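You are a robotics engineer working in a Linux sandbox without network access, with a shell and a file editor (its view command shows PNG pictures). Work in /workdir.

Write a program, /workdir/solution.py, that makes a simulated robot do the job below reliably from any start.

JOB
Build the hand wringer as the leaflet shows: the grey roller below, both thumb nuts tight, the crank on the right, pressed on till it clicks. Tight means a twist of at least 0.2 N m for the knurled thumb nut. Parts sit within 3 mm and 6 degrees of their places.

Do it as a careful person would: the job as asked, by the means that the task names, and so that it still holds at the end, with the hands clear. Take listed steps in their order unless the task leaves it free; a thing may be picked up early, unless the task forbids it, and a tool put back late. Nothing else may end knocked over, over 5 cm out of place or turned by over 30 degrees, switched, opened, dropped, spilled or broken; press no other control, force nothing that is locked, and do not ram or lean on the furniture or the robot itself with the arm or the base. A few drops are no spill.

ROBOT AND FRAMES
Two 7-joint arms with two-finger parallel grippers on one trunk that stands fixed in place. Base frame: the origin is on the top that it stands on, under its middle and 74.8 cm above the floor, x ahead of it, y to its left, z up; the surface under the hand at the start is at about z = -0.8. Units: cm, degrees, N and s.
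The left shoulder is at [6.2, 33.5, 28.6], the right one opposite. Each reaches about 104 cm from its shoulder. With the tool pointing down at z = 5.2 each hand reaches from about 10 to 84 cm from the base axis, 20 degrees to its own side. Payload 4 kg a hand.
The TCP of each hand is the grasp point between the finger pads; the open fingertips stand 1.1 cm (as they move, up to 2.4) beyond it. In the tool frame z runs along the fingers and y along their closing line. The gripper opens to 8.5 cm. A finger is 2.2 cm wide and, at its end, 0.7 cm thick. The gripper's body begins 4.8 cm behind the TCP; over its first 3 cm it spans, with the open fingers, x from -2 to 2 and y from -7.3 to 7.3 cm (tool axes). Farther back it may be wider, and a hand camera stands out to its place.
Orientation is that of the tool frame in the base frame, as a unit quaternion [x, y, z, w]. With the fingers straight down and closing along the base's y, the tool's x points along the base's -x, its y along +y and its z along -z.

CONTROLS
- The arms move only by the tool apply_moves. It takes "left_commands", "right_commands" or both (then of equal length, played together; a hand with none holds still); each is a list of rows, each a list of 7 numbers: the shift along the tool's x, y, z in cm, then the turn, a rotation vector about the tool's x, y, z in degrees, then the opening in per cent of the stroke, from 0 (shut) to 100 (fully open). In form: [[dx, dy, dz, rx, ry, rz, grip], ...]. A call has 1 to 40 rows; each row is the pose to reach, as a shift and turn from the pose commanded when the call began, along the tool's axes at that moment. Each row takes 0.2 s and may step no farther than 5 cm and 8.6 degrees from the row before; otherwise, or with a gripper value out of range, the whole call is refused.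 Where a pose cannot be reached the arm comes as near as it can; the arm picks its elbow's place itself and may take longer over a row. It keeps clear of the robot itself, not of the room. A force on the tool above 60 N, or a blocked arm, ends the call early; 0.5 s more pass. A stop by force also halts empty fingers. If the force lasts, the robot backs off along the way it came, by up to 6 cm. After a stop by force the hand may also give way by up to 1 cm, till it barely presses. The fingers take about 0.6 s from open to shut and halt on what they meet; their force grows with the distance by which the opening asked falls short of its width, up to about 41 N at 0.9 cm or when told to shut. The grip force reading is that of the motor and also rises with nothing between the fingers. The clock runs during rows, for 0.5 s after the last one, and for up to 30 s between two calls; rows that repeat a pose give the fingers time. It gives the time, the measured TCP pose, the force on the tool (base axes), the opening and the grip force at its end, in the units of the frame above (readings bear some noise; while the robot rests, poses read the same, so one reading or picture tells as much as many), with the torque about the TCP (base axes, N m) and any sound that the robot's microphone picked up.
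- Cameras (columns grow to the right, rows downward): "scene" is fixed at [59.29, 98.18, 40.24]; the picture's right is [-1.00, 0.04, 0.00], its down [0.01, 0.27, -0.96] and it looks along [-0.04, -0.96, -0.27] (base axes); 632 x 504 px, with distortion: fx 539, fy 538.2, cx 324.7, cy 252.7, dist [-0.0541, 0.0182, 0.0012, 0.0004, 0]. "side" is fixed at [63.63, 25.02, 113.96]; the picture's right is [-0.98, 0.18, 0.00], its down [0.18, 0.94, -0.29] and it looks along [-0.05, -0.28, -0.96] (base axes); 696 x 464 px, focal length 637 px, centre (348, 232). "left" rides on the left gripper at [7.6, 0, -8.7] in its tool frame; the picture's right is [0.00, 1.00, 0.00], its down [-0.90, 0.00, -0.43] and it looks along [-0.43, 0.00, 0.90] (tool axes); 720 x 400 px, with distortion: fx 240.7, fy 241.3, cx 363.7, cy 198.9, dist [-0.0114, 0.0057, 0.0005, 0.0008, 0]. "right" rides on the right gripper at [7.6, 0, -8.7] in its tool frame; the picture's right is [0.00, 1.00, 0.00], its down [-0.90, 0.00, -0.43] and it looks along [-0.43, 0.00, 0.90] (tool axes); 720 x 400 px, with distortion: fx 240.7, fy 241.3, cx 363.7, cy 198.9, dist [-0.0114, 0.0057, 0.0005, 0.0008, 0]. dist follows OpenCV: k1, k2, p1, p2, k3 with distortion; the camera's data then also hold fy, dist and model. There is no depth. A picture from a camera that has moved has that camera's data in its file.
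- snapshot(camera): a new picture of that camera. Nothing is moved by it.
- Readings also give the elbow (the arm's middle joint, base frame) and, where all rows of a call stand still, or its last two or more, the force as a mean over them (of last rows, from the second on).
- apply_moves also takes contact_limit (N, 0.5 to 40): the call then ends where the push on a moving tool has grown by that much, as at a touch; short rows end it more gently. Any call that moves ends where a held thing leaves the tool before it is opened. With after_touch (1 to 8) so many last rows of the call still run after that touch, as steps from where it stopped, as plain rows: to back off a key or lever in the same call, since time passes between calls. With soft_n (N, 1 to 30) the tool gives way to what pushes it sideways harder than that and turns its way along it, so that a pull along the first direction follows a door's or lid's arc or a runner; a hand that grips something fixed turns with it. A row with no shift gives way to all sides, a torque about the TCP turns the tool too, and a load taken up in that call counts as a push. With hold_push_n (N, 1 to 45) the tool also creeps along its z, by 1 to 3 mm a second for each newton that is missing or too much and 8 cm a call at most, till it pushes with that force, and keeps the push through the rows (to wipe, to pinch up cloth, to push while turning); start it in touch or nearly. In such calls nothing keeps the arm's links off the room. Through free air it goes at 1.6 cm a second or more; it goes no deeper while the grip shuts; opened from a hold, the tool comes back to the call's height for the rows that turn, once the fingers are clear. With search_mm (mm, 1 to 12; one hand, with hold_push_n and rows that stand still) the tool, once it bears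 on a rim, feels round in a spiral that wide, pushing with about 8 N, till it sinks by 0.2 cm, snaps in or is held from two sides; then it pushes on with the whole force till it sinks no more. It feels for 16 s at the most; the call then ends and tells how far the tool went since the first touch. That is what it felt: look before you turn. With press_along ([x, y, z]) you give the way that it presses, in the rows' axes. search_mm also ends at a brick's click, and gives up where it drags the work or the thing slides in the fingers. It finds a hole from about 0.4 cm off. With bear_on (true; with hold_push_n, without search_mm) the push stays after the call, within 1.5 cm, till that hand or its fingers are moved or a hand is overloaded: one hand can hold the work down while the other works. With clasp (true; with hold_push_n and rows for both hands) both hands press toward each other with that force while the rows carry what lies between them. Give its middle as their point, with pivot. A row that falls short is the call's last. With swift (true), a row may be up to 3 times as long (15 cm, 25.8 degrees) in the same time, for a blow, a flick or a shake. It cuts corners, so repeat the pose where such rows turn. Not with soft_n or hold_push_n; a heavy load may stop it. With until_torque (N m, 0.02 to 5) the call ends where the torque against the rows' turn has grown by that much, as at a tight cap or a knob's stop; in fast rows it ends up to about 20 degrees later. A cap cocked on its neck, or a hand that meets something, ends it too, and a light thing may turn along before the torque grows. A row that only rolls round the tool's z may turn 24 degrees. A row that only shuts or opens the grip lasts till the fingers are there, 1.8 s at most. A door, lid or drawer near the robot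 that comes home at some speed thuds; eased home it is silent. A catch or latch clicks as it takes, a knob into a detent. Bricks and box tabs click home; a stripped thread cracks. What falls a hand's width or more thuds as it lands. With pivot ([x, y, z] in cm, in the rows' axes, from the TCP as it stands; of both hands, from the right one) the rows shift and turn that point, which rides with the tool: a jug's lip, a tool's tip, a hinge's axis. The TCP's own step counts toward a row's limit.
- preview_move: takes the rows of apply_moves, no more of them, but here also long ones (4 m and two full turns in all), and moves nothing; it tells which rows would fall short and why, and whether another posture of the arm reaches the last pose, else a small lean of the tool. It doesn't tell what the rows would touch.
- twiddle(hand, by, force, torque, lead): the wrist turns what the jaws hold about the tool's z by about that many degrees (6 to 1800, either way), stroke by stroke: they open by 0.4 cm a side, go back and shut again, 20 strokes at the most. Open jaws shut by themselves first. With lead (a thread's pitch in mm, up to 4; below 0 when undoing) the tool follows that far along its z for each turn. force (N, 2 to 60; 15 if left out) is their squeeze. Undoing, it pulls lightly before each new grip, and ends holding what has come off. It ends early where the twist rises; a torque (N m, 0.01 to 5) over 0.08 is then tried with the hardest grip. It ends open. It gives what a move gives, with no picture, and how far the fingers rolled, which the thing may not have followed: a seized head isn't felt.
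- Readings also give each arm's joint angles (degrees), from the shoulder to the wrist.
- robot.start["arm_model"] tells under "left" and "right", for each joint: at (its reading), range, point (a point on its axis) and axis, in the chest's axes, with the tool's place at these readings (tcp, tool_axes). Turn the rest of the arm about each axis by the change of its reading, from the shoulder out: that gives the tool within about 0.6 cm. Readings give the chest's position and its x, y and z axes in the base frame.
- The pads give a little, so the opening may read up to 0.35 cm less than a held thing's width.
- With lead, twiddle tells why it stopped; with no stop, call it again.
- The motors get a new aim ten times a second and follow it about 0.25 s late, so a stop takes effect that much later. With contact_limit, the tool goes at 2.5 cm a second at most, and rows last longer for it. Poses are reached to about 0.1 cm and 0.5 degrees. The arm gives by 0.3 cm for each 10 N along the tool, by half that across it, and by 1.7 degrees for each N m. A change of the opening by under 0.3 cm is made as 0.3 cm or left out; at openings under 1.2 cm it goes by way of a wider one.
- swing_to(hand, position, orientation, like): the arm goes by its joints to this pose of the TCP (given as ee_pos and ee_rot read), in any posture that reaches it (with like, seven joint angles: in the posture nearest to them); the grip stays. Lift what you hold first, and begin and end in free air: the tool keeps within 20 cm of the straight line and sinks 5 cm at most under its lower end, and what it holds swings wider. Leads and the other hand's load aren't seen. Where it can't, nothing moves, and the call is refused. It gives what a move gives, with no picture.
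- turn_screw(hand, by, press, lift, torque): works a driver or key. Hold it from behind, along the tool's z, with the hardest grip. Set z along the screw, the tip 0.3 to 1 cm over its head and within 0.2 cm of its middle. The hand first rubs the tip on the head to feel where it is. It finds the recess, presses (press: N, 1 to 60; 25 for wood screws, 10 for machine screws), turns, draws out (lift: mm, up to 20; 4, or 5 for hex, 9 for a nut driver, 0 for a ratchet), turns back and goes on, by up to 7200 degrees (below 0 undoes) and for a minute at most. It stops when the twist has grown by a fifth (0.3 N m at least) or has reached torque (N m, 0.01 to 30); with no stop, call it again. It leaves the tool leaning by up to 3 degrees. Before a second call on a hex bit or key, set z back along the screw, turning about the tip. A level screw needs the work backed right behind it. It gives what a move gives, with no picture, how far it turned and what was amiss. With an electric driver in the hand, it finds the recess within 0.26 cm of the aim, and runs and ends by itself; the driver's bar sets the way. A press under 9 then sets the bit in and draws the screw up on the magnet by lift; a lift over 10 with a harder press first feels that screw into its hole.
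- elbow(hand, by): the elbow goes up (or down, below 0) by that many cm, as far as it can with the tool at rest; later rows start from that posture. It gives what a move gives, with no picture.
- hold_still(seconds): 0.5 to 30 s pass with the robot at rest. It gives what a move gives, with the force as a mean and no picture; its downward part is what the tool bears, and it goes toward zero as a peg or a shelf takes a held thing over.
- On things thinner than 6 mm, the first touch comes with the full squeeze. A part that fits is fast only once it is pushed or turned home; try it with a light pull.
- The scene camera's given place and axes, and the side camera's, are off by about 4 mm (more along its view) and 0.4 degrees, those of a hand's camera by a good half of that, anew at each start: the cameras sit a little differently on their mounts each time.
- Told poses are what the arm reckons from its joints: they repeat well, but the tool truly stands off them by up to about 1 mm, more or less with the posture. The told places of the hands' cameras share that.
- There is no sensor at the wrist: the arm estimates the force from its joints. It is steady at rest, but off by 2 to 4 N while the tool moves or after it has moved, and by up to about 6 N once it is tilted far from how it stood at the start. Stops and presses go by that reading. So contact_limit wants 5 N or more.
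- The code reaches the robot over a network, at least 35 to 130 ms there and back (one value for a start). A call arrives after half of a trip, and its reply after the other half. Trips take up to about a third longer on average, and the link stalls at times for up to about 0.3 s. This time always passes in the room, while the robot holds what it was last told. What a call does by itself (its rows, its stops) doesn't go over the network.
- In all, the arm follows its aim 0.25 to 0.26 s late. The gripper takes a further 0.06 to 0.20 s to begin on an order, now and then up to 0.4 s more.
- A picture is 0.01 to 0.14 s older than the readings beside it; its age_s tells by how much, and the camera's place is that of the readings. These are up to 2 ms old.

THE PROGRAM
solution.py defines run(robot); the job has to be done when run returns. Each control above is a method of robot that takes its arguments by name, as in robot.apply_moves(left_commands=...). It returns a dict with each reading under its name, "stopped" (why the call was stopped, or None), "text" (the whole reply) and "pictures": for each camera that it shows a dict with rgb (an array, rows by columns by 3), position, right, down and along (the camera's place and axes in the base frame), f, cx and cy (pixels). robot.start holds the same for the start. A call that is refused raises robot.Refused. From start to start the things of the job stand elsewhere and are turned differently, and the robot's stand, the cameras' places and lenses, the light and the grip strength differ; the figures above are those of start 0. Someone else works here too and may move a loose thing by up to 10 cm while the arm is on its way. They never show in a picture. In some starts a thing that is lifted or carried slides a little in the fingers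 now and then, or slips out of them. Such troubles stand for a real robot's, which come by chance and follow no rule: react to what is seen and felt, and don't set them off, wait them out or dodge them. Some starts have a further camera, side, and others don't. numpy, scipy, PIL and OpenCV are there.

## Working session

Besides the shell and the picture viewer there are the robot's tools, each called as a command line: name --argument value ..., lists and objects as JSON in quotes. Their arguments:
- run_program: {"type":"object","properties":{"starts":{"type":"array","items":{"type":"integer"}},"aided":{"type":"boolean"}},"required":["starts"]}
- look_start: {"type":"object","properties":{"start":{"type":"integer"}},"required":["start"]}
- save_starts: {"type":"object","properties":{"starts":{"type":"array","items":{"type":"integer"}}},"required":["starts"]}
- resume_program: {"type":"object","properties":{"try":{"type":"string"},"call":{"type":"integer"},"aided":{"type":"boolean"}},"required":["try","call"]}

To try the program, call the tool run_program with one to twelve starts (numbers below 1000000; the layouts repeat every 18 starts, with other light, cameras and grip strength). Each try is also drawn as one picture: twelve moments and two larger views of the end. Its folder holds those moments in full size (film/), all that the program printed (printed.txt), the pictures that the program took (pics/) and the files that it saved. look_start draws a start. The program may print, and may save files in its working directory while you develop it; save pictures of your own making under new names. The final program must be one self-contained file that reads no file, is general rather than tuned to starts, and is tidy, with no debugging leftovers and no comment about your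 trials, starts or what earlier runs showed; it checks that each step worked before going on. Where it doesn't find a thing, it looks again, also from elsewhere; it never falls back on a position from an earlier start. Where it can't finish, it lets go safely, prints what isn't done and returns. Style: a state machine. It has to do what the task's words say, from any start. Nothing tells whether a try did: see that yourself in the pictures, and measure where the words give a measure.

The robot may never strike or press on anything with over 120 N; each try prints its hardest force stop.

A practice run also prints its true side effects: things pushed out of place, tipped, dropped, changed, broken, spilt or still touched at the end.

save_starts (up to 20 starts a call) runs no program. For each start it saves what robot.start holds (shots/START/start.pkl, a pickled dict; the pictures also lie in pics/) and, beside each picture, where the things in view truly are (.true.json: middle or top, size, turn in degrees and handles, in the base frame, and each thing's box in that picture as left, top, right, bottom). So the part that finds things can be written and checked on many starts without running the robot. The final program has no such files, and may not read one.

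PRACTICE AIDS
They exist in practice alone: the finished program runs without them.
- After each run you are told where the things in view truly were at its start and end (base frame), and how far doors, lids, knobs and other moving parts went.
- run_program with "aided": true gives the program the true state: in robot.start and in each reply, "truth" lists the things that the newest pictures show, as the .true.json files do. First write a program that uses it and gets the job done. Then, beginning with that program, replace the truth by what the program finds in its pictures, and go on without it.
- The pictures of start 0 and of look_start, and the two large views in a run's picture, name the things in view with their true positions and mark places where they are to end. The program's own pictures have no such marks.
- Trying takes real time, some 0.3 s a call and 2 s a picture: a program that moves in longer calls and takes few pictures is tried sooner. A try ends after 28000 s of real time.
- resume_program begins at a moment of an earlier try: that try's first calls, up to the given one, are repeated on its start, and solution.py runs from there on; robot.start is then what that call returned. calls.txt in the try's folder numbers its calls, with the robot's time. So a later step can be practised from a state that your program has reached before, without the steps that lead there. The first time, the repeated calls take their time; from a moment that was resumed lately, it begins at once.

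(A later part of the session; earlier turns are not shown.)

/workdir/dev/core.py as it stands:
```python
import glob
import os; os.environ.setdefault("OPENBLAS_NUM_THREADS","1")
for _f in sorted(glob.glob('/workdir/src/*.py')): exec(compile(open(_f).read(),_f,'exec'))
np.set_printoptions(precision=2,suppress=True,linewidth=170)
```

```bash
cd /workdir && cat src/38_search.py src/40_scene.py src/58_scout.py
```

```text
# ---------------------------------------------------------------- searching the pictures

LEVEL, LEANING = (1, 1, 0.03, 0.3, 0.3, 20), (0.5, 0.5, 0.3, 15, 15, 20)
FRAME_KEPT, FRAME_FOUND, LIKELY, FOUND, SURE = 0.33, 0.42, 0.48, 0.54, 0.65


def lying(axis, *angles):
    return [turn(axis, angle) for angle in angles]


# The ways in which each kind of thing comes to rest: first the usual ones, then the rare ones.
RESTS = {
    "liner": (lying("x", 0, 180), lying("x", 90) + lying("y", 90)),
    "block": (lying("x", 0), lying("x", 25, 58, 120) + lying("y", 25, 60, 76, 107)),
    "spring": (lying("x", 0, 90), lying("x", 45)),
    "nut": (lying("x", 0, 180), lying("x", 46, 90)),
    "bar": (lying("x", 0) + lying("y", 3.5), lying("x", 90, 142, 180)),
    "crank": ([turn("y", -2.3) @ rest for rest in lying("x", 86, -86)], lying("y", -90, 55)),
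    "grey roller": (lying("x", 0), []),
    "yellow roller": (lying("x", 0), []),
}
ROUND = ("spring", "nut")


def resting(kind, rest, yaws):
    """Poses of a thing that rests in one way on the plane z = 0, with its middle over the origin."""
    shape = SHAPES[kind]
    x, y, _ = carry(rest, shape.inner.mean(axis=0) if kind in ("crank", "yellow roller") else shape.middle)
    if abs(rest[2, 2]) > 0.9999 and kind in (*ROUND, "liner", "block", "bar", "grey roller", "frame"):
        yaws = yaws[:1] if kind in ROUND else yaws[yaws < yaws[0] + 180]
    return [turn("z", yaw) @ shift(-x, -y, -carry(rest, shape.corners)[:, 2].min()) @ rest for yaw in yaws]


def search(kind, views, others, poses, offsets, spread=LEVEL, axes=None, slack=1.5):
    """The best fit among the poses, each tried at all the offsets."""
    guesses = []
    for place in poses:
        drawn = outlines(Thing(kind, place), views, others, most=200)
        if drawn:
            scores = sum(o.share * o.scan(offsets, slack) for o in drawn) / (sum(o.share for o in drawn) + 0.2)
            guesses.append((scores.max(), shift(*offsets[scores.argmax()]) @ place))
    reaches = (3 * slack, 3 * slack, 2 * slack, 3, 2, 2, 1.5)
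    return best(Thing(kind, poses[0]), *(fit(kind, guess, views, others, spread, axes, reaches)
                                         for _, guess in sorted(guesses, key=lambda guess: -guess[0])[:3]))


def likely_spots(kind, views, known, board, near=(0, 0), radius=np.inf):
    """Places, in the board's axes, where all pictures show the colour of that kind; the likeliest first."""
    shape, cell = SHAPES[kind], 0.5
    heights = {"liner": (0.6, 1.0, 3, 6), "block": (0.1, 1.2, 2.4), "spring": (0.1, 1.1), "bar": (0.2, 1.0),
               "crank": (0.3, 1.2), "frame": (1.0,)}.get(kind, (1.6,))
    xs, ys = np.arange(-55, 55, cell), np.arange(-20, 26, cell)
    grid = lattice(xs, ys, heights)
    points = carry(board.pose, grid)
    pixels = [view.project(points) for view in views]
    paints = np.array([v.look_up(v.paint(shape.paints[0]), p) * v.shows(p) for v, p in zip(views, pixels)])
    some = np.flatnonzero((paints.max(axis=0) > 0.4) & (np.linalg.norm(grid[:, :2] - near, axis=1) < radius))
    weights = np.array([v.shows(p[some]) * v.focal[0] / 8 / np.linalg.norm(points[some] - v.pose[:3, 3], axis=1)
                        for v, p in zip(views, pixels)])
    for (index, view), thing in itertools.product(enumerate(views), [*known, Thing("floor", board.pose)]):
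        weights[index] *= ~thing.hides(view, points[some], 99 if thing.shape.paints[0] == shape.paints[0] else 1.5)
    votes = np.zeros(len(points))
    votes[some] = (weights * paints[:, some]).sum(axis=0) / (weights.sum(axis=0) + 0.3)
    heat = ramp(votes, 0.3, 0.9).reshape(len(xs), len(ys), -1)
    heat = (np.minimum.accumulate(heat, axis=2) if kind == "liner" else heat).mean(axis=2)
    cells, spots = grid[::len(heights), :2].reshape(len(xs), len(ys), 2), []
    for _ in range(8):
        blurred = ndimage.gaussian_filter(heat, 0.25 * shape.radius / cell, mode="constant")
        if blurred.max() < 0.06:
            break
        centre = cells.reshape(-1, 2)[blurred.argmax()]
        for _ in range(3):
            mass = heat * (np.linalg.norm(cells - centre, axis=2) < (1.8 if kind == "block" else shape.radius))
            centre = np.average(cells.reshape(-1, 2), axis=0, weights=mass.ravel() + 1e-12)
        heat = heat - mass
        spots.append(centre)
    return spots


def identify(kinds, spot, views, known, board):
    """Which of the kinds lies at a spot on or beside the board, and how."""
    centre = carry(board.pose, [[*spot, 1.5]])
    views = sorted((view for view in views if in_sight(view, centre, known)[0]),
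                   key=lambda view: np.linalg.norm(centre - view.pose[:3, 3]))
    beyond, found = (np.abs(spot) - BOARD_HALF).max(), Thing("board", board.pose)
    for stage, kind in itertools.product((0, 1), kinds):
        if stage and found.score > SURE + 0.05:
            break
        radius = SHAPES[kind].radius
        steps = np.linspace(-1, 1, 15) * (0.5 + min(0.4 * radius, 3))
        sunk = [0] if beyond < -2 else [1] if beyond > radius + 1 else [0, 0.5, 1]
        offsets = lattice(steps, steps, -BOARD_THICKNESS * np.array(sunk)) @ board.pose[:3, :3].T
        for rest in RESTS[kind][stage]:
            poses = resting(kind, rest, np.arange(0, 360, 15 if radius < 4 else 10 if radius < 8 else 5))
            thing = search(kind, views[:4], known, board.pose @ shift(*spot) @ poses, offsets)
            if thing.score > max(FOUND, found.score) - 0.14 and len(views) > 1:
                leaning = fit(kind, fit(kind, thing.pose, views[:6], known, LEANING).pose, views[:4], known, LEANING)
                leaning.score -= 0.035
                thing = best(thing, leaning)
            thing.score -= 0.03 * (rest[2, 2] < -0.3)
            found = best(found, thing)
    return found

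# ---------------------------------------------------------------- what is known of the room

class Scene:
    """The frame, what stands round it, the loose parts and those already fitted."""

    SEARCH_ORDER = (("yellow roller",), ("grey roller",), ("bar",), ("crank",), ("liner",), ("block", "nut"), ("spring",))

    def __init__(self, shoulders):
        self.fixed = [Thing("mast", np.eye(4))] + [Thing("column", shift(x, y)) for x, y, _ in shoulders]
        self.board = self.frame = self.leaflet = None
        self.loose, self.phantoms = [], []
        self.fitted = {}

    def things(self, without=None):
        fitted = [Thing(seat.kind, self.frame.pose @ place) for seat, place in self.fitted.items()]
        return [t for t in (self.frame, self.leaflet, *self.fixed, *fitted, *self.loose) if t not in (None, without)]

    def ground(self):
        """The board and the table, as boxes."""
        return [(self.board.pose @ shift(z=-5), (*BOARD_HALF, 5)),
                (self.board.pose @ shift(z=-5 - BOARD_THICKNESS), (150, 150, 5))]

    def unexplored(self):
        """Boxes over the space that the cameras have not shown to be free."""
        boxes = [(self.board.pose @ shift(x), (40, 150, 21)) for x in (-97, 97)]
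        boxes.append((self.board.pose @ shift(y=85), (150, 40, 21)))
        if self.leaflet is None:
            boxes.append((self.board.pose @ shift(0, 27, 11) @ turn("x", -30), (36, 5, 16)))
        return boxes

    def find_frame(self, views):
        """Looks for the frame anywhere in front of the robot; returns whether it was found."""
        area = self.board or Thing("board", shift(52, 0, 0.4) @ turn("z", 90))
        known = [t for t in (self.leaflet, *self.fixed, *self.loose) if t is not None]
        steps, heights = np.linspace(-4.5, 4.5, 15), (0,) if self.board else (-0.8, 0, 0.8)
        frame = Thing("frame", area.pose)
        for spot in likely_spots("frame", views, known, area)[:2]:
            poses = area.pose @ shift(*spot) @ resting("frame", np.eye(4), np.arange(-90, 90, 5))
            frame = best(frame, search("frame", views, known, poses, lattice(steps, steps, heights), slack=2.5,
                                       spread=LEVEL if self.board else (2, 2, 0.3, 0.02, 0.02, 20)))
        if frame.score > FRAME_FOUND:
            self.frame = frame
        return frame.score > FRAME_FOUND and self._find_front(views)

    def _find_front(self, views):
        """Turns the frame's pose so that its FRONT label faces -y; returns whether the pictures show the label."""
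        label, greens = lattice(np.linspace(-3, 3, 9), (-4.9, -4.5, -4.1), (0.95,)), []
        for place in (self.frame.pose, self.frame.pose @ turn("z", 180)):
            points = carry(place, label)
            seen = np.concatenate([view.look_up(view.paint("green"), view.project(points))
                                   [in_sight(view, points, [self.frame])] for view in views])
            greens.append((seen.sum() + 5) / (len(seen) + 10))
        if abs(greens[0] - greens[1]) < 0.3:
            return False
        self.frame.pose = self.frame.pose @ turn("z", 180 * np.argmin(greens))
        self.board = self.board or Thing("board", self.frame.pose @ inverse(FRAME_ON_BOARD))
        return True

    def board_colour(self, views):
        points = carry(self.board.pose, lattice(np.arange(-35, 36), np.arange(-14, 15), (0,)))
        colours = np.vstack([sample(view.raw, view.project(points[in_sight(view, points, [self.frame])]))
                             for view in views]) + 1.0
        red, _, blue = np.log(colours / colours[:, 1:2]).T
        return np.median(colours[np.argsort(np.hypot(red, blue + 0.06))[:len(colours) * 3 // 4]], axis=0)

    def find_fixtures(self, views):
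        """The two wooden holders on the board, and the leaflet behind it."""
        for x in (-19, 19):
            steps = np.linspace(-2, 2, 15)
            holder = search("holder", views, self.things(), [self.board.pose @ shift(x, 0.5)], lattice(steps, steps, (0,)))
            if holder.score > 0.4:
                self.fixed.append(holder)
        self.find_leaflet(views)

    def find_leaflet(self, views):
        self.leaflet = None
        poses = [self.board.pose @ shift(x, y, -BOARD_THICKNESS) @ turn("z", yaw)
                 for x, y, yaw in lattice(np.arange(-18, 19, 6), (26, 32, 38), np.arange(-18, 19, 6))]
        middle = Thing("leaflet", poses[len(poses) // 2])
        facing = sorted(views, key=lambda view: -Outline(middle, view).share)[:4]
        steps = np.linspace(-3, 3, 9)
        leaflet = search("leaflet", facing, [self.frame], poses, lattice(steps, steps, (0,)), slack=4)
        if leaflet.score > 0.3:
            # Its printed grid resembles its own edges, so the colour decides where along its plane it stands.
            xs, rises = np.arange(-42, 42.1, 1.0), np.array([0.1, 0.3, 0.5, 0.7])
            sheet = carry(leaflet.pose, [(x, 15 * rise - 9.5, 26.4 * rise) for x in xs for rise in rises])
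            votes = sum(view.look_up(view.paint("white") - view.paint("wood"), view.project(sheet))
                        * in_sight(view, sheet, [self.frame, *self.fixed]) for view in views)
            votes = np.clip(votes.reshape(len(xs), -1).sum(axis=1), -4, 1)
            place = leaflet.pose @ shift(xs[np.convolve(votes, np.ones(43), "same").argmax()])
            self.leaflet = fit("leaflet", place, views, [self.frame], LEVEL, reaches=(12, 12, 8, 6, 4, 3))

    def missing(self):
        """How many parts of each kind are neither fitted nor known to lie somewhere."""
        return Counter(seat.kind for seat in SEATS if seat not in self.fitted) - Counter(t.kind for t in self.loose)

    def find_parts(self, views, centre=None, radius=np.inf):
        """Looks for the missing parts, everywhere or round a point."""
        centre = np.zeros(2) if centre is None else carry(inverse(self.board.pose), centre)[:2]
        for kinds in self.SEARCH_ORDER:
            wanted, found, sure = Counter({kind: self.missing()[kind] for kind in kinds}), [], []
            for spot in likely_spots(kinds[0], views, self.things(), self.board, centre, radius) if +wanted else ():
                thing = identify(list(+wanted), spot, views, self.things() + sure, self.board)
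                if thing.score > SURE:
                    sure.append(thing)
                    wanted[thing.kind] -= 1
                elif thing.score > LIKELY and not any(thing.overlaps(phantom) for phantom in self.phantoms):
                    found.append(thing)
            for thing in sorted(sure + found, key=lambda thing: -thing.score):
                if self.missing()[thing.kind] and not any(thing.overlaps(known) for known in self.things()):
                    self.loose.append(thing)

    def follow_frame(self, views, others=()):
        """Fits the frame anew where it stood; returns whether the pictures still show it there."""
        level = inverse(self.board.pose) @ self.frame.pose
        level = self.board.pose @ shift(*level[:2, 3]) @ turn("z", np.degrees(np.arctan2(level[1, 0], level[0, 0])))
        others, steps = [*self.things(self.frame), *others], np.linspace(-1.5, 1.5, 15)
        if max(Outline(self.frame, view, others).share for view in views) < 0.15:
            return True
        frame = fit("frame", level, views, others, (0.3, 0.3, 0.08, 0.1, 0.1, 2))
        if frame.score < SURE:
            moved = search("frame", views, others, level @ lying("z", -6, -4, -2, 0, 2, 4, 6), lattice(steps, steps, (0,)))
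            frame = moved if moved.score > max(frame.score + 0.04, FRAME_FOUND) else frame
        if frame.score > FRAME_KEPT:
            self.frame = frame
        return frame.score > FRAME_KEPT

    def find_at_seat(self, seat, views):
        """The best fit of a part in its seat or somewhere on the way to it."""
        aside = np.linspace(-0.3, 0.3, 5)
        offsets = lattice(aside, aside, np.arange(-0.2, hover_distance(seat) - 1, 0.15))
        offsets = np.roll(offsets, seat.kind == "crank", axis=1) @ self.frame.pose[:3, :3].T
        places, others = self.frame.pose @ seated_poses(seat), self.things()
        spin = 10 * (seat.kind == "crank")
        seated = search(seat.kind, views, others, places, np.zeros((1, 3)), (0.05, 0.05, 0.05, 1.5 + spin, 1.5, 1.5), places[0])
        elsewhere = search(seat.kind, views, others, places, offsets, (0.2, 0.2, 0.2, 4 + spin, 4, 4), places[0])
        return elsewhere if elsewhere.score > seated.score + 0.06 else seated

    def is_seated(self, seat, thing):
        out, aside, askew = self.misfit(seat, thing.pose)
        return thing.score > LIKELY and abs(out) < 0.25 and aside < 0.25 and askew < 5

    def misfit(self, seat, place):
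        """How far a pose is out of a seat along the way in, how far it is beside that way, and how far askew."""
        local = inverse(self.frame.pose) @ place
        offset = local[:3, 3] - seat.position
        axes = [SPIN_AXIS.get(seat.kind, 0)] if seat.kind in (*SPIN_AXIS, "crank") else [0, 2]
        askew = np.degrees(np.arccos(min(1.0, *np.abs(local[axes, axes]))))
        return offset @ way_out(seat), np.linalg.norm(np.cross(offset, way_out(seat))), askew


# ---------------------------------------------------------------- getting about and looking round

class Scout:
    """Takes one arm at a time through the scene, with the other out of the way, and picks places to look from."""

    def __init__(self, scene, arms, planner):
        self.scene, self.arms, self.planner = scene, arms, planner
        self.samples = {hand: arms.view(hand, arms.robot.start["pictures"][hand]) for hand in HANDS}

    def obstacles(self, hand, unknown_parts=False):
        boxes = self.scene.ground() + self.scene.unexplored() + [(self.scene.board.pose, (52, 25, 8.5))] * unknown_parts
        return Obstacles(self.scene.things(), boxes, self.arms.body(other(hand)))

    def go(self, hand, goal, opening=None, load=NO_SPHERES, then=(), unknown_parts=False):
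        """Travels to a tool pose; one that cannot be reached is avoided from then on."""
        on_tool = np.vstack([hand_spheres(width) for width in (self.arms.opening(hand), opening) if width is not None])
        try:
            self.arms.travel(hand, goal, self.obstacles(hand, unknown_parts), np.vstack([on_tool, load]), then, opening)
        except Setback:
            self.planner.failures.append((hand, then[0] if then else goal))
            raise

    def rest(self, hand):
        if apart(self.arms.tool(hand), AT_REST[hand])[0] > 2:
            self.go(hand, AT_REST[hand])

    def survey(self):
        """Pictures of the whole board and the table round it."""
        board = self.scene.board.pose
        points = carry(board, lattice(np.arange(-50, 45, 4), np.arange(-20, 24, 4), (1,)))
        tools = [board @ shift(x, y, z) @ turn("z", yaw) @ DOWN @ turn("y", tilt) for x, y, z, yaw, tilt
                 in lattice(np.arange(-40, 41, 10), (-14, -4, 6), (19, 26), np.arange(0, 360, 45), (0, 18))]
        wanted = np.ones(len(points))
        return [view for hand in HANDS for view in self._look_over(hand, np.array(tools), points, wanted, 4, 32)]

    def inspect(self, centre, radius):
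        """Close pictures of what lies round a point, from several sides."""
        ring = lathe("z", [(0, radius), (0, radius / 2), (2, 0)], centre, sides=8)
        tools = np.array([shift(*centre) @ turn("z", yaw) @ DOWN @ turn("y", tilt) @ shift(-3, 0, -back) for yaw, tilt, back
                          in lattice(np.arange(0, 360, 20), (-30, -10, 10, 30, 50), (8 + radius / 2, 12 + radius / 2))])
        hand = max(HANDS, key=lambda hand: (self.planner.strain(hand, tools) < 2).mean()
                   + 0.25 * (apart(self.arms.tool(hand), AT_REST[hand])[0] > 2))
        return self._look_over(hand, tools, ring, np.ones(len(ring)), 2 if radius < 6 else 4, 22)

    def _look_over(self, hand, tools, points, wanted, count, near):
        """Takes each picture from where it shows the most of the points that are still wanted."""
        self.rest(other(hand))
        sample, views = self.samples[hand], []
        costs = self.planner.strain(hand, tools) + self.arms.random.uniform(0, 0.5, len(tools))
        usable = costs < 3
        usable[usable] = self.obstacles(hand, near > 25).tool_clearance(tools[usable], hand_spheres(FULL_OPENING)) > 2
        tools, costs = tools[usable], costs[usable]
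        postures = self.arms.kinematics[hand].postures(tools)[0][:, 0]
        eyes = np.array([sample.moved_to(tool).pose[:3, 3] for tool in tools])

        def shown(index, things=()):
            sharpness = np.minimum(1, (near / np.linalg.norm(points - eyes[index], axis=1)) ** 2)
            return in_sight(sample.moved_to(tools[index]), points, things) * sharpness

        gains = np.array([shown(index) for index in range(len(tools))])
        for _ in range(min(count + 3, len(tools))):
            effort = 0.02 * costs + np.abs(postures - self.arms.joints(hand)).max(axis=1) / 2500
            leading = np.argsort(effort - gains @ wanted / wanted.sum())[:25]
            gains[leading] = [shown(index, self.scene.things()) for index in leading]
            index = leading[(effort - gains @ wanted / wanted.sum())[leading].argmin()]
            costs[np.linalg.norm(eyes - eyes[index], axis=1) < 12] += 10
            try:
                self.go(hand, tools[index], FULL_OPENING, unknown_parts=near > 25)
            except Setback as setback:
                print(f"looking from elsewhere: {setback}")
                continue
            wanted *= 1 - 0.6 * gains[index]
            views.append(self.arms.view(hand))
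            if len(views) == count:
                break
        if not views:
            raise Setback(f"the {hand} arm found no place to look from")
        return views
```

```bash
cd /workdir && python3 dev/sum.py 34; cat dev/st.py; cat dev/wrap.py; ls runs/034_start7
```

```text
034_start5 L5 t=709 cpu=49 insp@18 insp@22 |lLin insp@39 |rLin |gRol |yRol |lpBlo feel@96 |rpBlo |lSpr |rSpr |tBar feel@152 |ltNut feel@168 |rtNut feel@198 |Cra <snap@237> [The wringer is built.]
034_start6 L6 t=479 cpu=126 insp@18 |lLin(park) |lLin insp@47 |rLin(park) |rLin [it touched something over its seat] reco@72 repl@73 |gRol |yRol |lpBlo [it slipped out of the fingers] reco@113 insp@115 |lpBlo feel@129 |rpBlo(park) [the left arm fell short by 6.2 cm: stopped in row 12 (left hand): the ] reco@141 insp@143 [no hand can take it as it lies] reco@147 insp@149 [no hand can take it as it lies] reco@153 insp@155 [no hand can take it as it lies] reco@159 insp@161 [no hand can take it as it lies] reco@165 insp@167 [no hand can take it as it lies] reco@171 insp@173 [no hand can take it as it lies] reco@177 insp@179 [no hand can take it as it lies] reco@183 insp@185 [no hand can take it as it lies] reco@189 insp@191 [no hand can take it as it lies] reco@195 insp@197 [no hand can take it as it lies] reco@201 insp@203 [no hand can take it as it lies] give@207 [right pressure block, left spring, right spring, top 
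034_start7 L7 t=1171 cpu=236 insp@18 insp@22 |lLin [no hand can take it as it lies] reco@40 insp@42 [no hand can take it as it lies] reco@46 insp@48 [no hand can take it as it lies] reco@60 insp@62 [no hand can take it as it lies] reco@66 insp@68 [no hand can take it as it lies] reco@72 insp@74 [no hand can take it as it lies] reco@78 insp@80 [no hand can take it as it lies] reco@92 insp@94 [no hand can take it as it lies] reco@98 insp@100 [no hand can take it as it lies] reco@104 insp@106 [no hand can take it as it lies] reco@110 insp@112 surv@124 insp@141 insp@146 insp@150 insp@154 |rLin |gRol |yRol |lpBlo |rpBlo(park) insp@222 |rpBlo(park) insp@237 |rpBlo(park) |rpBlo |lSpr |rSpr(park) insp@280 surv@292 |rSpr |tBar(park) |tBar [the fingers did not close on it as expected] reco@338 insp@341 |tBar |ltNut feel@369 |rtNut feel@399 |Cra [no hand can back the frame up] reco@424 repl@425 [no hand can back the frame up] 
034_start12 L12 t=763 cpu=63 |lLin |rLin(park)x2 |rLin |gRol |yRol |lpBlo |rpBlo repl@113 |lSpr |rSpr insp@148 |tBar |ltNut feel@177 |rtNut feel@206 |Cra [the left arm fell short by 6.3 cm: stopped in row 26 (left hand): the ] reco@230 insp@232 |Cra(park) |Cra [no hand can back the frame up] reco@256 repl@257 [no hand can back the frame up] reco@259 repl@260 [no hand can back the frame up] reco@262 repl@263 [no hand can back the frame up] reco@265 repl@266 [no hand can back the frame up] reco@268 repl@269 [no hand can back the frame up] reco@271 repl@272 [no hand can back the frame up] reco@274 repl@275 [no hand can back the frame up] reco@277 repl@278 [no hand can back the frame up] reco@280 repl@281 [no hand can back the frame up] reco@283 repl@284 [no hand can back the frame up] give@286 [crank]
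034_start14 L14 t=480 cpu=135 insp@18 insp@22 insp@27 |lLin insp@45 sw |rLin(park) [the right arm fell short by 9.9 cm: stopped in row 5 (right hand): the] reco@57 insp@59 |rLin(park) |rLin |gRol |yRol |lpBlo <thud@120> [the left arm fell short by 7.6 cm: stopped in row 11 (left hand): the ] reco@120 insp@122 |lpBlo [no hand can take it as it lies] reco@139 insp@141 [no hand can take it as it lies] reco@145 insp@147 [no hand can take it as it lies] reco@151 insp@153 [no hand can take it as it lies] reco@157 insp@159 [no hand can take it as it lies] reco@163 insp@165 [no hand can take it as it lies] reco@169 insp@171 [no hand can take it as it lies] reco@175 insp@177 [no hand can take it as it lies] reco@181 insp@183 [no hand can take it as it lies] reco@187 insp@189 [no hand can take it as it lies] reco@193 insp@195 [no hand can take it as it lies] reco@199 insp@201 [no hand can take it as it lies] give@205 [right pr
from data import *
def builder(path):
    d=pickle.load(open(glob.glob('/workdir/runs/'+path)[0],'rb'));B=Builder(FakeRobot(d['start']))
    B.arms.reading=d['reading'];B.arms.asked,B.arms.corrections,B.arms.gains=d['arms'];B.scene.__dict__.update(d['scene']);B.__dict__.update(d['b']);N={s.name:s for s in SEATS};B.seat=N[B.seat.name];B.scene.fitted={N[s.name]:p for s,p in B.scene.fitted.items()}
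    pass
    return B
"""dev wrapper: logs states, fits, calls; saves overlays and resumable state"""
import sys,os,pickle,time,traceback,json,glob
sys.path.insert(0,'/workdir/dev')
import core
from core import *
from data import draw,NAMES
CFG=json.load(open('/workdir/dev/cfg.json'))
class Proxy:
    def __init__(s,r,n=0): s._r=r;s.start=r.start;s.Refused=r.Refused;s.n=n;s.truth=r.start.get('truth');s.t=0
    def __getattr__(s,name):
        f=getattr(s._r,name)
        def g(**k):
            s.n+=1;r=f(**k);s.truth=r.get('truth') or s.truth;s.t=r.get('time',s.t)
            if name!='snapshot':
                h=k.get('hand') or ('left' if 'left_commands' in k else 'right');t=r['text']
                extra=[l for l in t.split('\n') if not l.startswith(('left_','right_','chest','time','left joints','right joints'))]
                if r['stopped'] or name!='apply_moves' or len(k)>1 or extra or CFG.get('all'):
                    print(f"      #{s.n} {name} {h} {({a:b for a,b in k.items() if 'comm' not in a and a not in('hand','position','orientation','like')})} F{r[h+'_force']} M{r[h+'_torque']} o{r[h+'_opening']} p{r[h+'_ee_pos']}",' | '.join(extra)[:400])
                if name in('twiddle','elbow'): print('      joints',r[h+'_joint angles'],r[h+'_ee_rot'])
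                if name=='swing_to': print('      like',np.round(k['like']),'got',r[h+'_joint angles'])
            return r
        return g
def tr(P,thing):
    n={v:k for k,v in NAMES.items()};n['frame']='wringer frame'
    c=[t for t in (P.truth or []) if t['name']==n.get(thing.kind)]
    if not c: return ''
    t=min(c,key=lambda t:np.linalg.norm(thing.middle-t['centre']))
    return f" err{thing.middle-t['centre']} tilt{lean(thing.pose):.0f}/{t['tilt']} yaw{(np.degrees(np.arctan2(thing.pose[1,0],thing.pose[0,0]))-t['yaw']+45)%90-45:.1f}"
def run(robot):
    out=sys.stdout;sys.stdout=open('log.txt','w',buffering=1)
    try: run2(robot)
    except Exception: traceback.print_exc(file=sys.stdout)
    finally: sys.stdout=out
    print(''.join(l for l in open('log.txt') if l[0] not in ' =')[-1500:])
def run2(robot):
    P=Proxy(robot);depth=[0];os.makedirs('ov',exist_ok=True);pend={}
    def spy(name):
        f=getattr(core,name)
        def g(*a,**k):
            depth[0]+=1
            try: t=f(*a,**k)
            finally: depth[0]-=1
            if depth[0]==0 and t.kind not in('holder','leaflet','board') and (name!='identify' or t.score>.45):
                views=a[1] if name=='search' else a[2];d=''
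                if name=='fit':
                    ax=a[5] if len(a)>5 else shift(*t.middle);D=inverse(ax)@t.pose@inverse(a[1])@ax;d=f' d{D[:3,3]}{np.degrees(rotation_vector(D)).round(1)}'
                print(f'    {name} {t.kind} {t.score:.2f}{d}{tr(P,t)}'+(f' at{t.middle.round(1)} lean{lean(t.pose):.0f}' if name=='identify' else ''))
                if name=='search' and k.get('slack')==1: name2='held'
                else: name2=name
                if len(views)==1: pend.setdefault(P.n,[views[0],[]])[1].append((t.kind,t.pose,t.score,name2))
            return t
        setattr(core,name,g)
    for n in('fit','search','identify'): spy(n)
    if 'arm_model' not in robot.start or robot.start['time']>0:
        d=pickle.load(open(CFG['resume'],'rb'));now=robot.start;P.start=d['start'];B=Builder(P);P.n=d['n']
        B.arms.reading=d['reading'];B.arms.asked,B.arms.corrections,B.arms.gains=d['arms'];B.scene.__dict__.update(d['scene']);B.__dict__.update(d['b']);state=getattr(B,d['state']);N={s.name:s for s in SEATS};B.seat=N[B.seat.name];B.scene.fitted={N[s.name]:p for s,p in B.scene.fitted.items()}
        pass
    else: B=Builder(P);state=B.find_frame
    def flush():
        for n,(v,ts) in pend.items():
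            w=copy.copy(v);w.image=None;w._paints={};w._edges={};w.raw=cv2.imencode('.png',v.raw)[1];w.clear=cv2.imencode('.png',v.clear)[1]
            pickle.dump((w,B.arms.gains[v.camera],ts,[(t.kind,t.pose) for t in B.scene.things()],P.truth),open(f'ov/{n:03d}.pkl','wb'))
        pend.clear()
    if CFG.get('exp'):
        import importlib;importlib.import_module(CFG['exp']).go(B,P);flush();return
    def logged(f):
        def g():
            nm=f.__name__
            if nm=='approach':
                T=B.transfer;print(f'== {B.seat.name}: {T.hand} cost {T.cost:.1f} fitting {T.fitting} lean {180-lean(T.start@T.grasp.tool):.0f}>{180-lean(T.goal@T.grasp.tool):.0f} w{T.grasp.pinch.width}')
            print(f'  [{P.n}] {nm} t={P.t:.0f} cpu={time.process_time():.0f}',np.array(B.scene.misfit(B.seat,B.arms.tool(B.transfer.hand)@B.in_hand)) if B.in_hand is not None and B.transfer.fitting and nm not in('lift','carry_over') else '',flush=True)
            st={k:v for k,v in P.start.items()}
            if nm in CFG['save']:
                pickle.dump(dict(start=st,n=P.n,reading={k:v for k,v in B.arms.reading.items() if k!='pictures'},arms=(B.arms.asked,B.arms.corrections,B.arms.gains),scene=B.scene.__dict__,b={k:v for k,v in B.__dict__.items() if k not in('arms','scene','planner','scout','first_views') and not callable(v)},state=nm),open(f'st{P.n:03d}_{nm}.pkl','wb'))
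            if nm==CFG.get('at','choose') and len(B.scene.fitted)>=CFG.get('stop',99): return None
            if nm=='insert' and B.attempts==0 and CFG.get('perturb'):
                a=np.random.uniform(0,7);d=CFG['perturb']*np.roll([np.cos(a),np.sin(a),0],B.seat.kind=='crank');print('    perturb',d);B.in_hand=shift(*(B.scene.frame.pose[:3,:3]@d@B.arms.tool(B.transfer.hand)[:3,:3]))@B.in_hand
            try: nxt=f()
            finally: flush()
            return nxt
        g.__name__=f.__name__
        return g
    for nm in [n for n in vars(Builder) if not n.startswith('_') and callable(getattr(B,n)) and n!='run']: setattr(B,nm,logged(getattr(B,nm)))
    B.find_frame=getattr(B,state.__name__)
    try: B.run()
    except Exception: traceback.print_exc(file=sys.stdout)
calls.txt
film
film.png
log.txt
ov
pics
printed.txt
solution.py
st018_choose.pkl
st018_inspect.pkl
st022_choose.pkl
st022_inspect.pkl
st026_choose.pkl
st036_insert.pkl
st040_choose.pkl
st040_recover.pkl
st042_inspect.pkl
st046_choose.pkl
st046_recover.pkl
st048_inspect.pkl
st060_choose.pkl
st060_recover.pkl
st062_inspect.pkl
st066_choose.pkl
st066_recover.pkl
st068_inspect.pkl
st072_choose.pkl
st072_recover.pkl
st074_inspect.pkl
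st078_choose.pkl
st078_recover.pkl
st080_inspect.pkl
st092_choose.pkl
st092_recover.pkl
st094_inspect.pkl
st098_choose.pkl
st098_recover.pkl
st100_inspect.pkl
st104_choose.pkl
st104_recover.pkl
st106_inspect.pkl
st110_choose.pkl
st110_recover.pkl
st112_inspect.pkl
st124_choose.pkl
st141_choose.pkl
st141_inspect.pkl
st146_choose.pkl
st146_inspect.pkl
st150_choose.pkl
st150_inspect.pkl
st154_choose.pkl
st154_inspect.pkl
st158_choose.pkl
st167_insert.pkl
st171_choose.pkl
st180_insert.pkl
st184_choose.pkl
st194_insert.pkl
st198_choose.pkl
st207_insert.pkl
st211_choose.pkl
st222_inspect.pkl
st226_choose.pkl
st237_inspect.pkl
st241_choose.pkl
st252_choose.pkl
st261_insert.pkl
st265_choose.pkl
st274_insert.pkl
st278_choose.pkl
st280_inspect.pkl
st292_choose.pkl
st309_choose.pkl
st319_insert.pkl
st323_choose.pkl
st334_choose.pkl
st338_recover.pkl
st341_inspect.pkl
st345_choose.pkl
st354_insert.pkl
st358_choose.pkl
st368_insert.pkl
st388_choose.pkl
st398_insert.pkl
st417_choose.pkl
st424_recover.pkl
st425_replan.pkl
st427_recover.pkl
st428_replan.pkl
st430_recover.pkl
st431_replan.pkl
st433_recover.pkl
st434_replan.pkl
st436_recover.pkl
st437_replan.pkl
st439_recover.pkl
st440_replan.pkl
st442_recover.pkl
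st443_replan.pkl
st445_recover.pkl
st446_replan.pkl
st448_recover.pkl
st449_replan.pkl
st451_recover.pkl
st452_replan.pkl
st454_recover.pkl
st455_replan.pkl
```

```bash
cd /workdir && cat src/50_arms.py; grep -n -B14 -A12 "left the tool" runs/034_start6/log.txt | cut -c1-230 | head -90
```

```text
# ---------------------------------------------------------------- moving the arms

DOWN = turn("y", 180)
AT_REST = {hand: shift(22, side * 50, 42) @ turn("z", 180) @ DOWN for hand, side in zip(HANDS, (1, -1))}
NO_SPHERES = np.zeros((0, 4))


def other(hand):
    return HANDS[1 - HANDS.index(hand)]


class Arms:
    """The robot's two arms and its cameras: readings, straight moves and planned travel."""

    MARGIN = 1.5

    def __init__(self, robot):
        self.robot, self.reading = robot, robot.start
        chest = pose(np.array(robot.start["chest axes"]).T, robot.start["chest position"])
        self.kinematics = {hand: Kinematics(robot.start["arm_model"][hand], chest) for hand in HANDS}
        self.asked = {hand: FULL_OPENING for hand in HANDS}
        self.corrections = {camera: np.eye(4) for camera in (*HANDS, "scene", "side")}
        self.gains = {camera: np.ones(3) for camera in self.corrections}
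        self.mounts = {hand: self._camera_on_tool(hand, robot.start["pictures"][hand]) for hand in HANDS}
        self.random = np.random.default_rng(0)

    def tool(self, hand):
        return pose(Rotation.from_quat(self.reading[f"{hand}_ee_rot"]).as_matrix(), self.reading[f"{hand}_ee_pos"])

    def joints(self, hand):
        return np.array(self.reading[f"{hand}_joint angles"])

    def opening(self, hand):
        return self.reading[f"{hand}_opening"]

    def force(self, hand):
        return np.array(self.reading[f"{hand}_force"])

    def body(self, hand):
        """A few large spheres (x, y, z, radius) over an arm as it stands."""
        coarse = np.array([(0, -3.5, -2, 4.5), (0, 3.5, -2, 4.5), (0, 0, -8, 7.5), (5, 0, -13, 7), (0, 0, -23, 5.5)])
        (centres,), radii = self.kinematics[hand].spheres(self.joints(hand), coarse)
        return np.c_[centres, radii]

    def _camera_on_tool(self, hand, picture):
        return carry(inverse(self.tool(hand)), picture["position"])

    def _snapshot(self, camera):
        """A picture; a hand's camera takes it anew while its arm is still on the move."""
        for _ in range(6):
            picture = self.robot.snapshot(camera=camera)["pictures"][camera]
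            if camera not in HANDS or np.linalg.norm(self._camera_on_tool(camera, picture) - self.mounts[camera]) < 0.13:
                break
            self.call("hold_still", seconds=0.7)
        return picture

    def view(self, camera, picture=None):
        view = View(camera, picture or self._snapshot(camera), self.corrections[camera], self.gains[camera])
        for hand in HANDS:
            if hand == camera:
                view.mask_gripper(self.tool(hand), self.opening(hand))
            else:
                (centres,), radii = self.kinematics[hand].spheres(self.joints(hand), hand_spheres(self.opening(hand)))
                view.mask_spheres(centres, radii)
        return view

    def call(self, control, **arguments):
        """Runs one of the robot's controls; returns why it stopped early, if it did."""
        try:
            self.reading = getattr(self.robot, control)(**arguments)
        except self.robot.Refused as refusal:
            raise Setback(f"{control} was refused: {refusal}") from refusal
        return self.reading["stopped"]

    def play(self, hand, tools, opening=None, **options):
        """Plays one row for each tool pose, with one opening or one a row; returns why that stopped early, if it did."""
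        openings = np.clip(np.resize(self.asked[hand] if opening is None else opening, len(tools)), 0, FULL_OPENING)
        self.asked[hand] = openings[-1]
        for first in range(0, len(tools), 40):
            steps = inverse(tools[first - 1] if first else self.tool(hand)) @ np.array(tools[first:first + 40])
            rows = np.c_[steps[:, :3, 3], np.degrees(rotation_vector(steps)), 100 * openings[first:first + 40] / FULL_OPENING]
            stopped = self.call("apply_moves", **{f"{hand}_commands": rows.round(4).tolist()}, **options)
            distance, angle = apart(self.tool(hand), tools[first + len(steps) - 1])
            if stopped or ("out of reach" in self.reading["text"] and (distance > 0.4 or angle > 2)):
                return stopped or "out of reach"
        return None

    def move(self, hand, *ends, step=4.5, **options):
        return self.play(hand, line(self.tool(hand), ends, step), **options)

    def nudge_both(self, offsets):
        """Shifts the two hands at once, each by its small offset, with the fingers shut."""
        rows = {f"{hand}_commands": [[*(share * offset @ self.tool(hand)[:3, :3]), 0, 0, 0, 0] for share in (0.3, 0.7, 1, 1)]
                for hand, offset in offsets.items()}
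        return self.call("apply_moves", **rows)

    def set_fingers(self, hand, opening):
        return self.play(hand, [self.tool(hand)], opening)

    def travel(self, hand, goal, obstacles, on_tool, then=(), opening=None):
        """Takes the tool to the goal round the obstacles, in a posture that can go on through the poses of then."""
        merit, tools, postures = -np.inf, None, None
        for route in self._routes(hand, goal, obstacles, on_tool, line(goal, then, 2.0)):
            if route[0] > merit:
                merit, tools, postures = route
            if merit >= self.MARGIN:
                break
        if postures is None:
            raise Setback(f"there is no clear way for the {hand} arm")
        if tools is None:
            self.play(hand, [self.tool(hand)], opening)
            for joints, tool in zip(postures, self.kinematics[hand].forward(postures)[0]):
                if self.call("swing_to", hand=hand, position=tool[:3, 3].tolist(), like=joints.tolist(),
                             orientation=Rotation.from_matrix(tool[:3, :3]).as_quat().tolist()):
                    raise Setback(f"the {hand} arm was stopped: {self.reading['stopped']}")
            tools = line(self.tool(hand), [goal])
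        stopped = self.play(hand, [*tools, goal], opening)
        distance, angle = apart(self.tool(hand), goal)
        if stopped or distance > 0.8 or angle > 3:
            raise Setback(f"the {hand} arm fell short by {distance:.1f} cm: {stopped or 'out of reach'}")

    def _routes(self, hand, goal, obstacles, on_tool, then):
        """Ways as (merit, tool poses, postures); without tool poses where rows would lead to a poor posture."""
        kinematics, start = self.kinematics[hand], self.joints(hand)
        (ends,), (awkward,) = kinematics.postures(goal)
        slack = kinematics.slack(ends)
        costs = awkward + np.abs(ends - start).max(axis=1) / 120 + np.maximum(15 - slack, 0) / 4
        for index in [i for i in np.argsort(costs) if slack[i] > 0][:6]:
            onward = kinematics.follow(ends[index], [goal, *then])
            if onward is None or obstacles.clearance(*kinematics.spheres(onward, NO_SPHERES)).min() < 0.3:
                continue
            for corners in self._detours(kinematics, start, onward[0]):
                path = np.vstack([np.linspace(a, b, int(np.abs(b - a).max()) + 2) for a, b in itertools.pairwise(corners)])
                margin = self._margin(kinematics, path, obstacles, on_tool, (0, -1))
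                if margin < 0.4:
                    continue
                tools = self._rows(self.tool(hand), kinematics.forward(path)[0], goal)
                taken = kinematics.follow(start, tools + then)
                postures = np.array([b for a, b in itertools.pairwise(corners) if b is not a])
                if taken is not None and self._margin(kinematics, [start, *taken], obstacles, NO_SPHERES, (0,)) > 0.3:
                    yield margin, tools, postures
                yield margin - 1, None, postures
                if margin >= self.MARGIN:
                    break

    def _detours(self, kinematics, start, end):
        """Rows of postures from start to end: straight, then over ever greater heights, then by random ways."""
        yield [start, end]
        for height in (14, 21, 28, 35, 42):
            raised = [self._raised(kinematics, joints, height) for joints in (start, end)]
            yield [start, *raised, end]
        for _ in range(30):
            height = self.random.uniform(15, 40)
            raised = [self._raised(kinematics, joints, height) for joints in (start, end)]
            middle = np.mean(raised, axis=0) + self.random.normal(0, [25, 20, 15, 20, 15, 20, 40])
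            if kinematics.slack(middle) > 5:
                yield [start, raised[0], middle, raised[1], end]

    @staticmethod
    def _raised(kinematics, joints, height):
        """The posture with the tool lifted to a height, drawn in toward the shoulder as far as that needs."""
        tool = kinematics.forward(joints)[0][0]
        lift = height - tool[2, 3]
        inward = unit((kinematics.shoulder - tool[:3, 3]) * [1, 1, 0])
        for pull in (0, 0.25, 0.5, 1.0) if lift > 0 else ():
            taken = kinematics.follow(joints, line(tool, [shift(*(lift * (UP + pull * inward))) @ tool], 8))
            if taken is not None and kinematics.slack(taken[-1]) > 3:
                return taken[-1]
        return joints

    def _margin(self, kinematics, path, obstacles, on_tool, ends):
        """The gap that a path keeps; it may shrink toward the given ends, where the hand is meant to be near things."""
        centres, radii = kinematics.spheres(path, on_tool)
        gaps = obstacles.clearance(centres, radii, self.MARGIN + 0.2)
        excused = [gaps[end] - 0.15 + 0.15 * np.linalg.norm(centres[:, 0] - centres[end, 0], axis=1) for end in ends]
        return gaps[gaps < np.min(excused, axis=0)].min(initial=self.MARGIN)

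    @staticmethod
    def _rows(start, tools, goal):
        """Thins a dense path out to the longest steps that a row allows."""
        kept = [start]
        for tool, following in zip(tools, [*tools[1:], goal]):
            distance, angle = apart(kept[-1], following)
            if distance > 4.8 or angle > 8.4:
                kept.append(tool)
        return line(start, [*kept[1:], goal], 4.9, 8.5)

145-    search yellow roller 0.76 err[-0.1  -0.05  0.14] tilt0/90 yaw0.2
146-    fit frame 0.65 d[0.02 0.02 0.04][0. 0. 0.] err[-0.12 -0.06  0.1 ] tilt0/0 yaw0.4
147-  [104] insert t=266 cpu=51 [7.07 0.02 0.25]
148-      #105 apply_moves right {'contact_limit': 8.0} F[-1.7, -1.5, -2.8] M[0.09, -0.21, -0.12] o3.97 p[42.8, -2.04, 9.57] stopped in row 29 (right hand): the force on the tool changed by as much as was asked; the commanded pose
149-  [105] release t=272 cpu=51 [0.14 0.07 0.21]
150-    search yellow roller 0.73 err[ 0.01 -0.04  0.08] tilt1/90 yaw0.3
151-    search yellow roller 0.74 err[ 0.04 -0.06  0.16] tilt2/90 yaw0.3
152-  [108] choose t=275 cpu=51 
153-== left pressure block: right cost 2.4 fitting True lean 0>0 w2.3
154-  [108] approach t=275 cpu=51 
155-    search block 0.75 err[-0.02 -0.07  0.02] tilt0/0 yaw-0.0
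156-  [110] grip t=277 cpu=52 
157-      #111 apply_moves right {'contact_limit': 8.0} F[-0.2, -0.3, 0.9] M[0.12, -0.07, -0.05] o4.32 p[48.96, 9.14, 4.52] 
158-  [112] lift t=282 cpu=52 
159:      #113 apply_moves right {} F[1.2, -1.3, 1.8] M[0.18, 0.16, -0.05] o0.0 p[48.95, 9.19, 10.71] stopped in row 4 (right hand): the held thing left the tool; the commanded pose is now the measured one
160-  [113] carry_over t=283 cpu=52 
161-left pressure block: it slipped out of the fingers
162-  [113] recover t=283 cpu=52 [-2.41 16.98 87.34]
163-  [115] inspect t=286 cpu=52 
164-    identify block 0.64 err[-0.06  0.11  0.  ] tilt92/90 yaw-9.3 at[52.  12.   1.2] lean92
165-    identify block 0.64 err[-0.06  0.11 -0.  ] tilt92/90 yaw-8.4 at[52.  12.   1.2] lean92
166-    identify block 0.64 err[-0.06  0.11 -0.  ] tilt92/90 yaw-7.7 at[52.  12.   1.2] lean92
167-  [119] choose t=290 cpu=59 
168-== left pressure block: right cost 3.1 fitting True lean 15>15 w2.3
169-  [119] approach t=290 cpu=60 
170-    search block 0.72 err[-0.03 -0.1   0.02] tilt2/0 yaw0.3
171-  [121] grip t=302 cpu=60 
--
186-      #130 apply_moves right {'hold_push_n': 8.0, 'search_mm': 4, 'press_along': [-0.282085463791012, 0.000757186995339883, 0.9593889814802252]} F[0.9, -1.6, 0.9] M[0.17, 0.31, -0.01] o2.29 p[49.75, -8.17, 13.01] the right too
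187-  [130] insert t=326 cpu=61 [-0.01  0.04  0.46]
188-      #131 apply_moves right {'contact_limit': 8.0} F[0.9, -0.5, 1.8] M[0.07, 0.26, -0.06] o2.29 p[49.77, -8.19, 13.02] stopped in row 5 (right hand): the force on the tool changed by as much as was asked; the commanded pose n
189-  [131] release t=327 cpu=61 [0.   0.03 0.35]
190-    search block 0.68 err[-0.12 -0.01 -0.03] tilt1/3 yaw1.2
191-    search block 0.72 err[-0.14 -0.01  0.06] tilt1/3 yaw1.4
192-  [134] choose t=330 cpu=61 
193-== right pressure block: left cost 13.1 fitting False lean 32>60 w3.4
194-  [134] approach t=330 cpu=62 
195-    search block 0.81 err[-0.13 -0.14  0.01] tilt90/90 yaw33.0
196-  [137] grip t=339 cpu=62 
197-      #138 apply_moves left {'contact_limit': 8.0} F[0.3, -0.1, 0.4] M[0.21, 0.09, 0.01] o5.39 p[52.68, 12.52, 2.91] 
198-  [139] lift t=344 cpu=62 
199-  [140] carry_over t=346 cpu=62 
200:      #141 apply_moves left {} F[-0.9, -0.4, -0.3] M[0.14, 0.06, -0.02] o0.0 p[58.74, 4.23, 6.98] stopped in row 12 (left hand): the held thing left the tool; the commanded pose is now the measured one
201:right pressure block: the left arm fell short by 6.2 cm: stopped in row 12 (left hand): the held thing left the tool; the commanded pose is now the measured one
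202-  [141] recover t=348 cpu=62 
203-  [143] inspect t=351 cpu=62 
204-    identify block 0.45 err[-0.18 -0.07  0.13] tilt79/90 yaw-7.1 at[56.4 -2.2  1.3] lean79
205-    identify block 0.46 err[-0.2  -0.08  0.14] tilt76/90 yaw-6.7 at[56.4 -2.2  1.3] lean76
206-    identify block 0.61 err[ 0.07 -0.03  0.12] tilt90/90 yaw-42.1 at[56.7 -2.1  1.3] lean90
207-  [147] choose t=355 cpu=69 
208-right pressure block: no hand can take it as it lies
209-  [147] recover t=355 cpu=70 
210-  [149] inspect t=366 cpu=70 
211-    identify block 0.73 err[0.08 0.04 0.09] tilt89/90 yaw-7.8 at[56.7 -2.1  1.3] lean89
212-  [153] choose t=370 cpu=73 
213-right pressure block: no hand can take it as it lies
```

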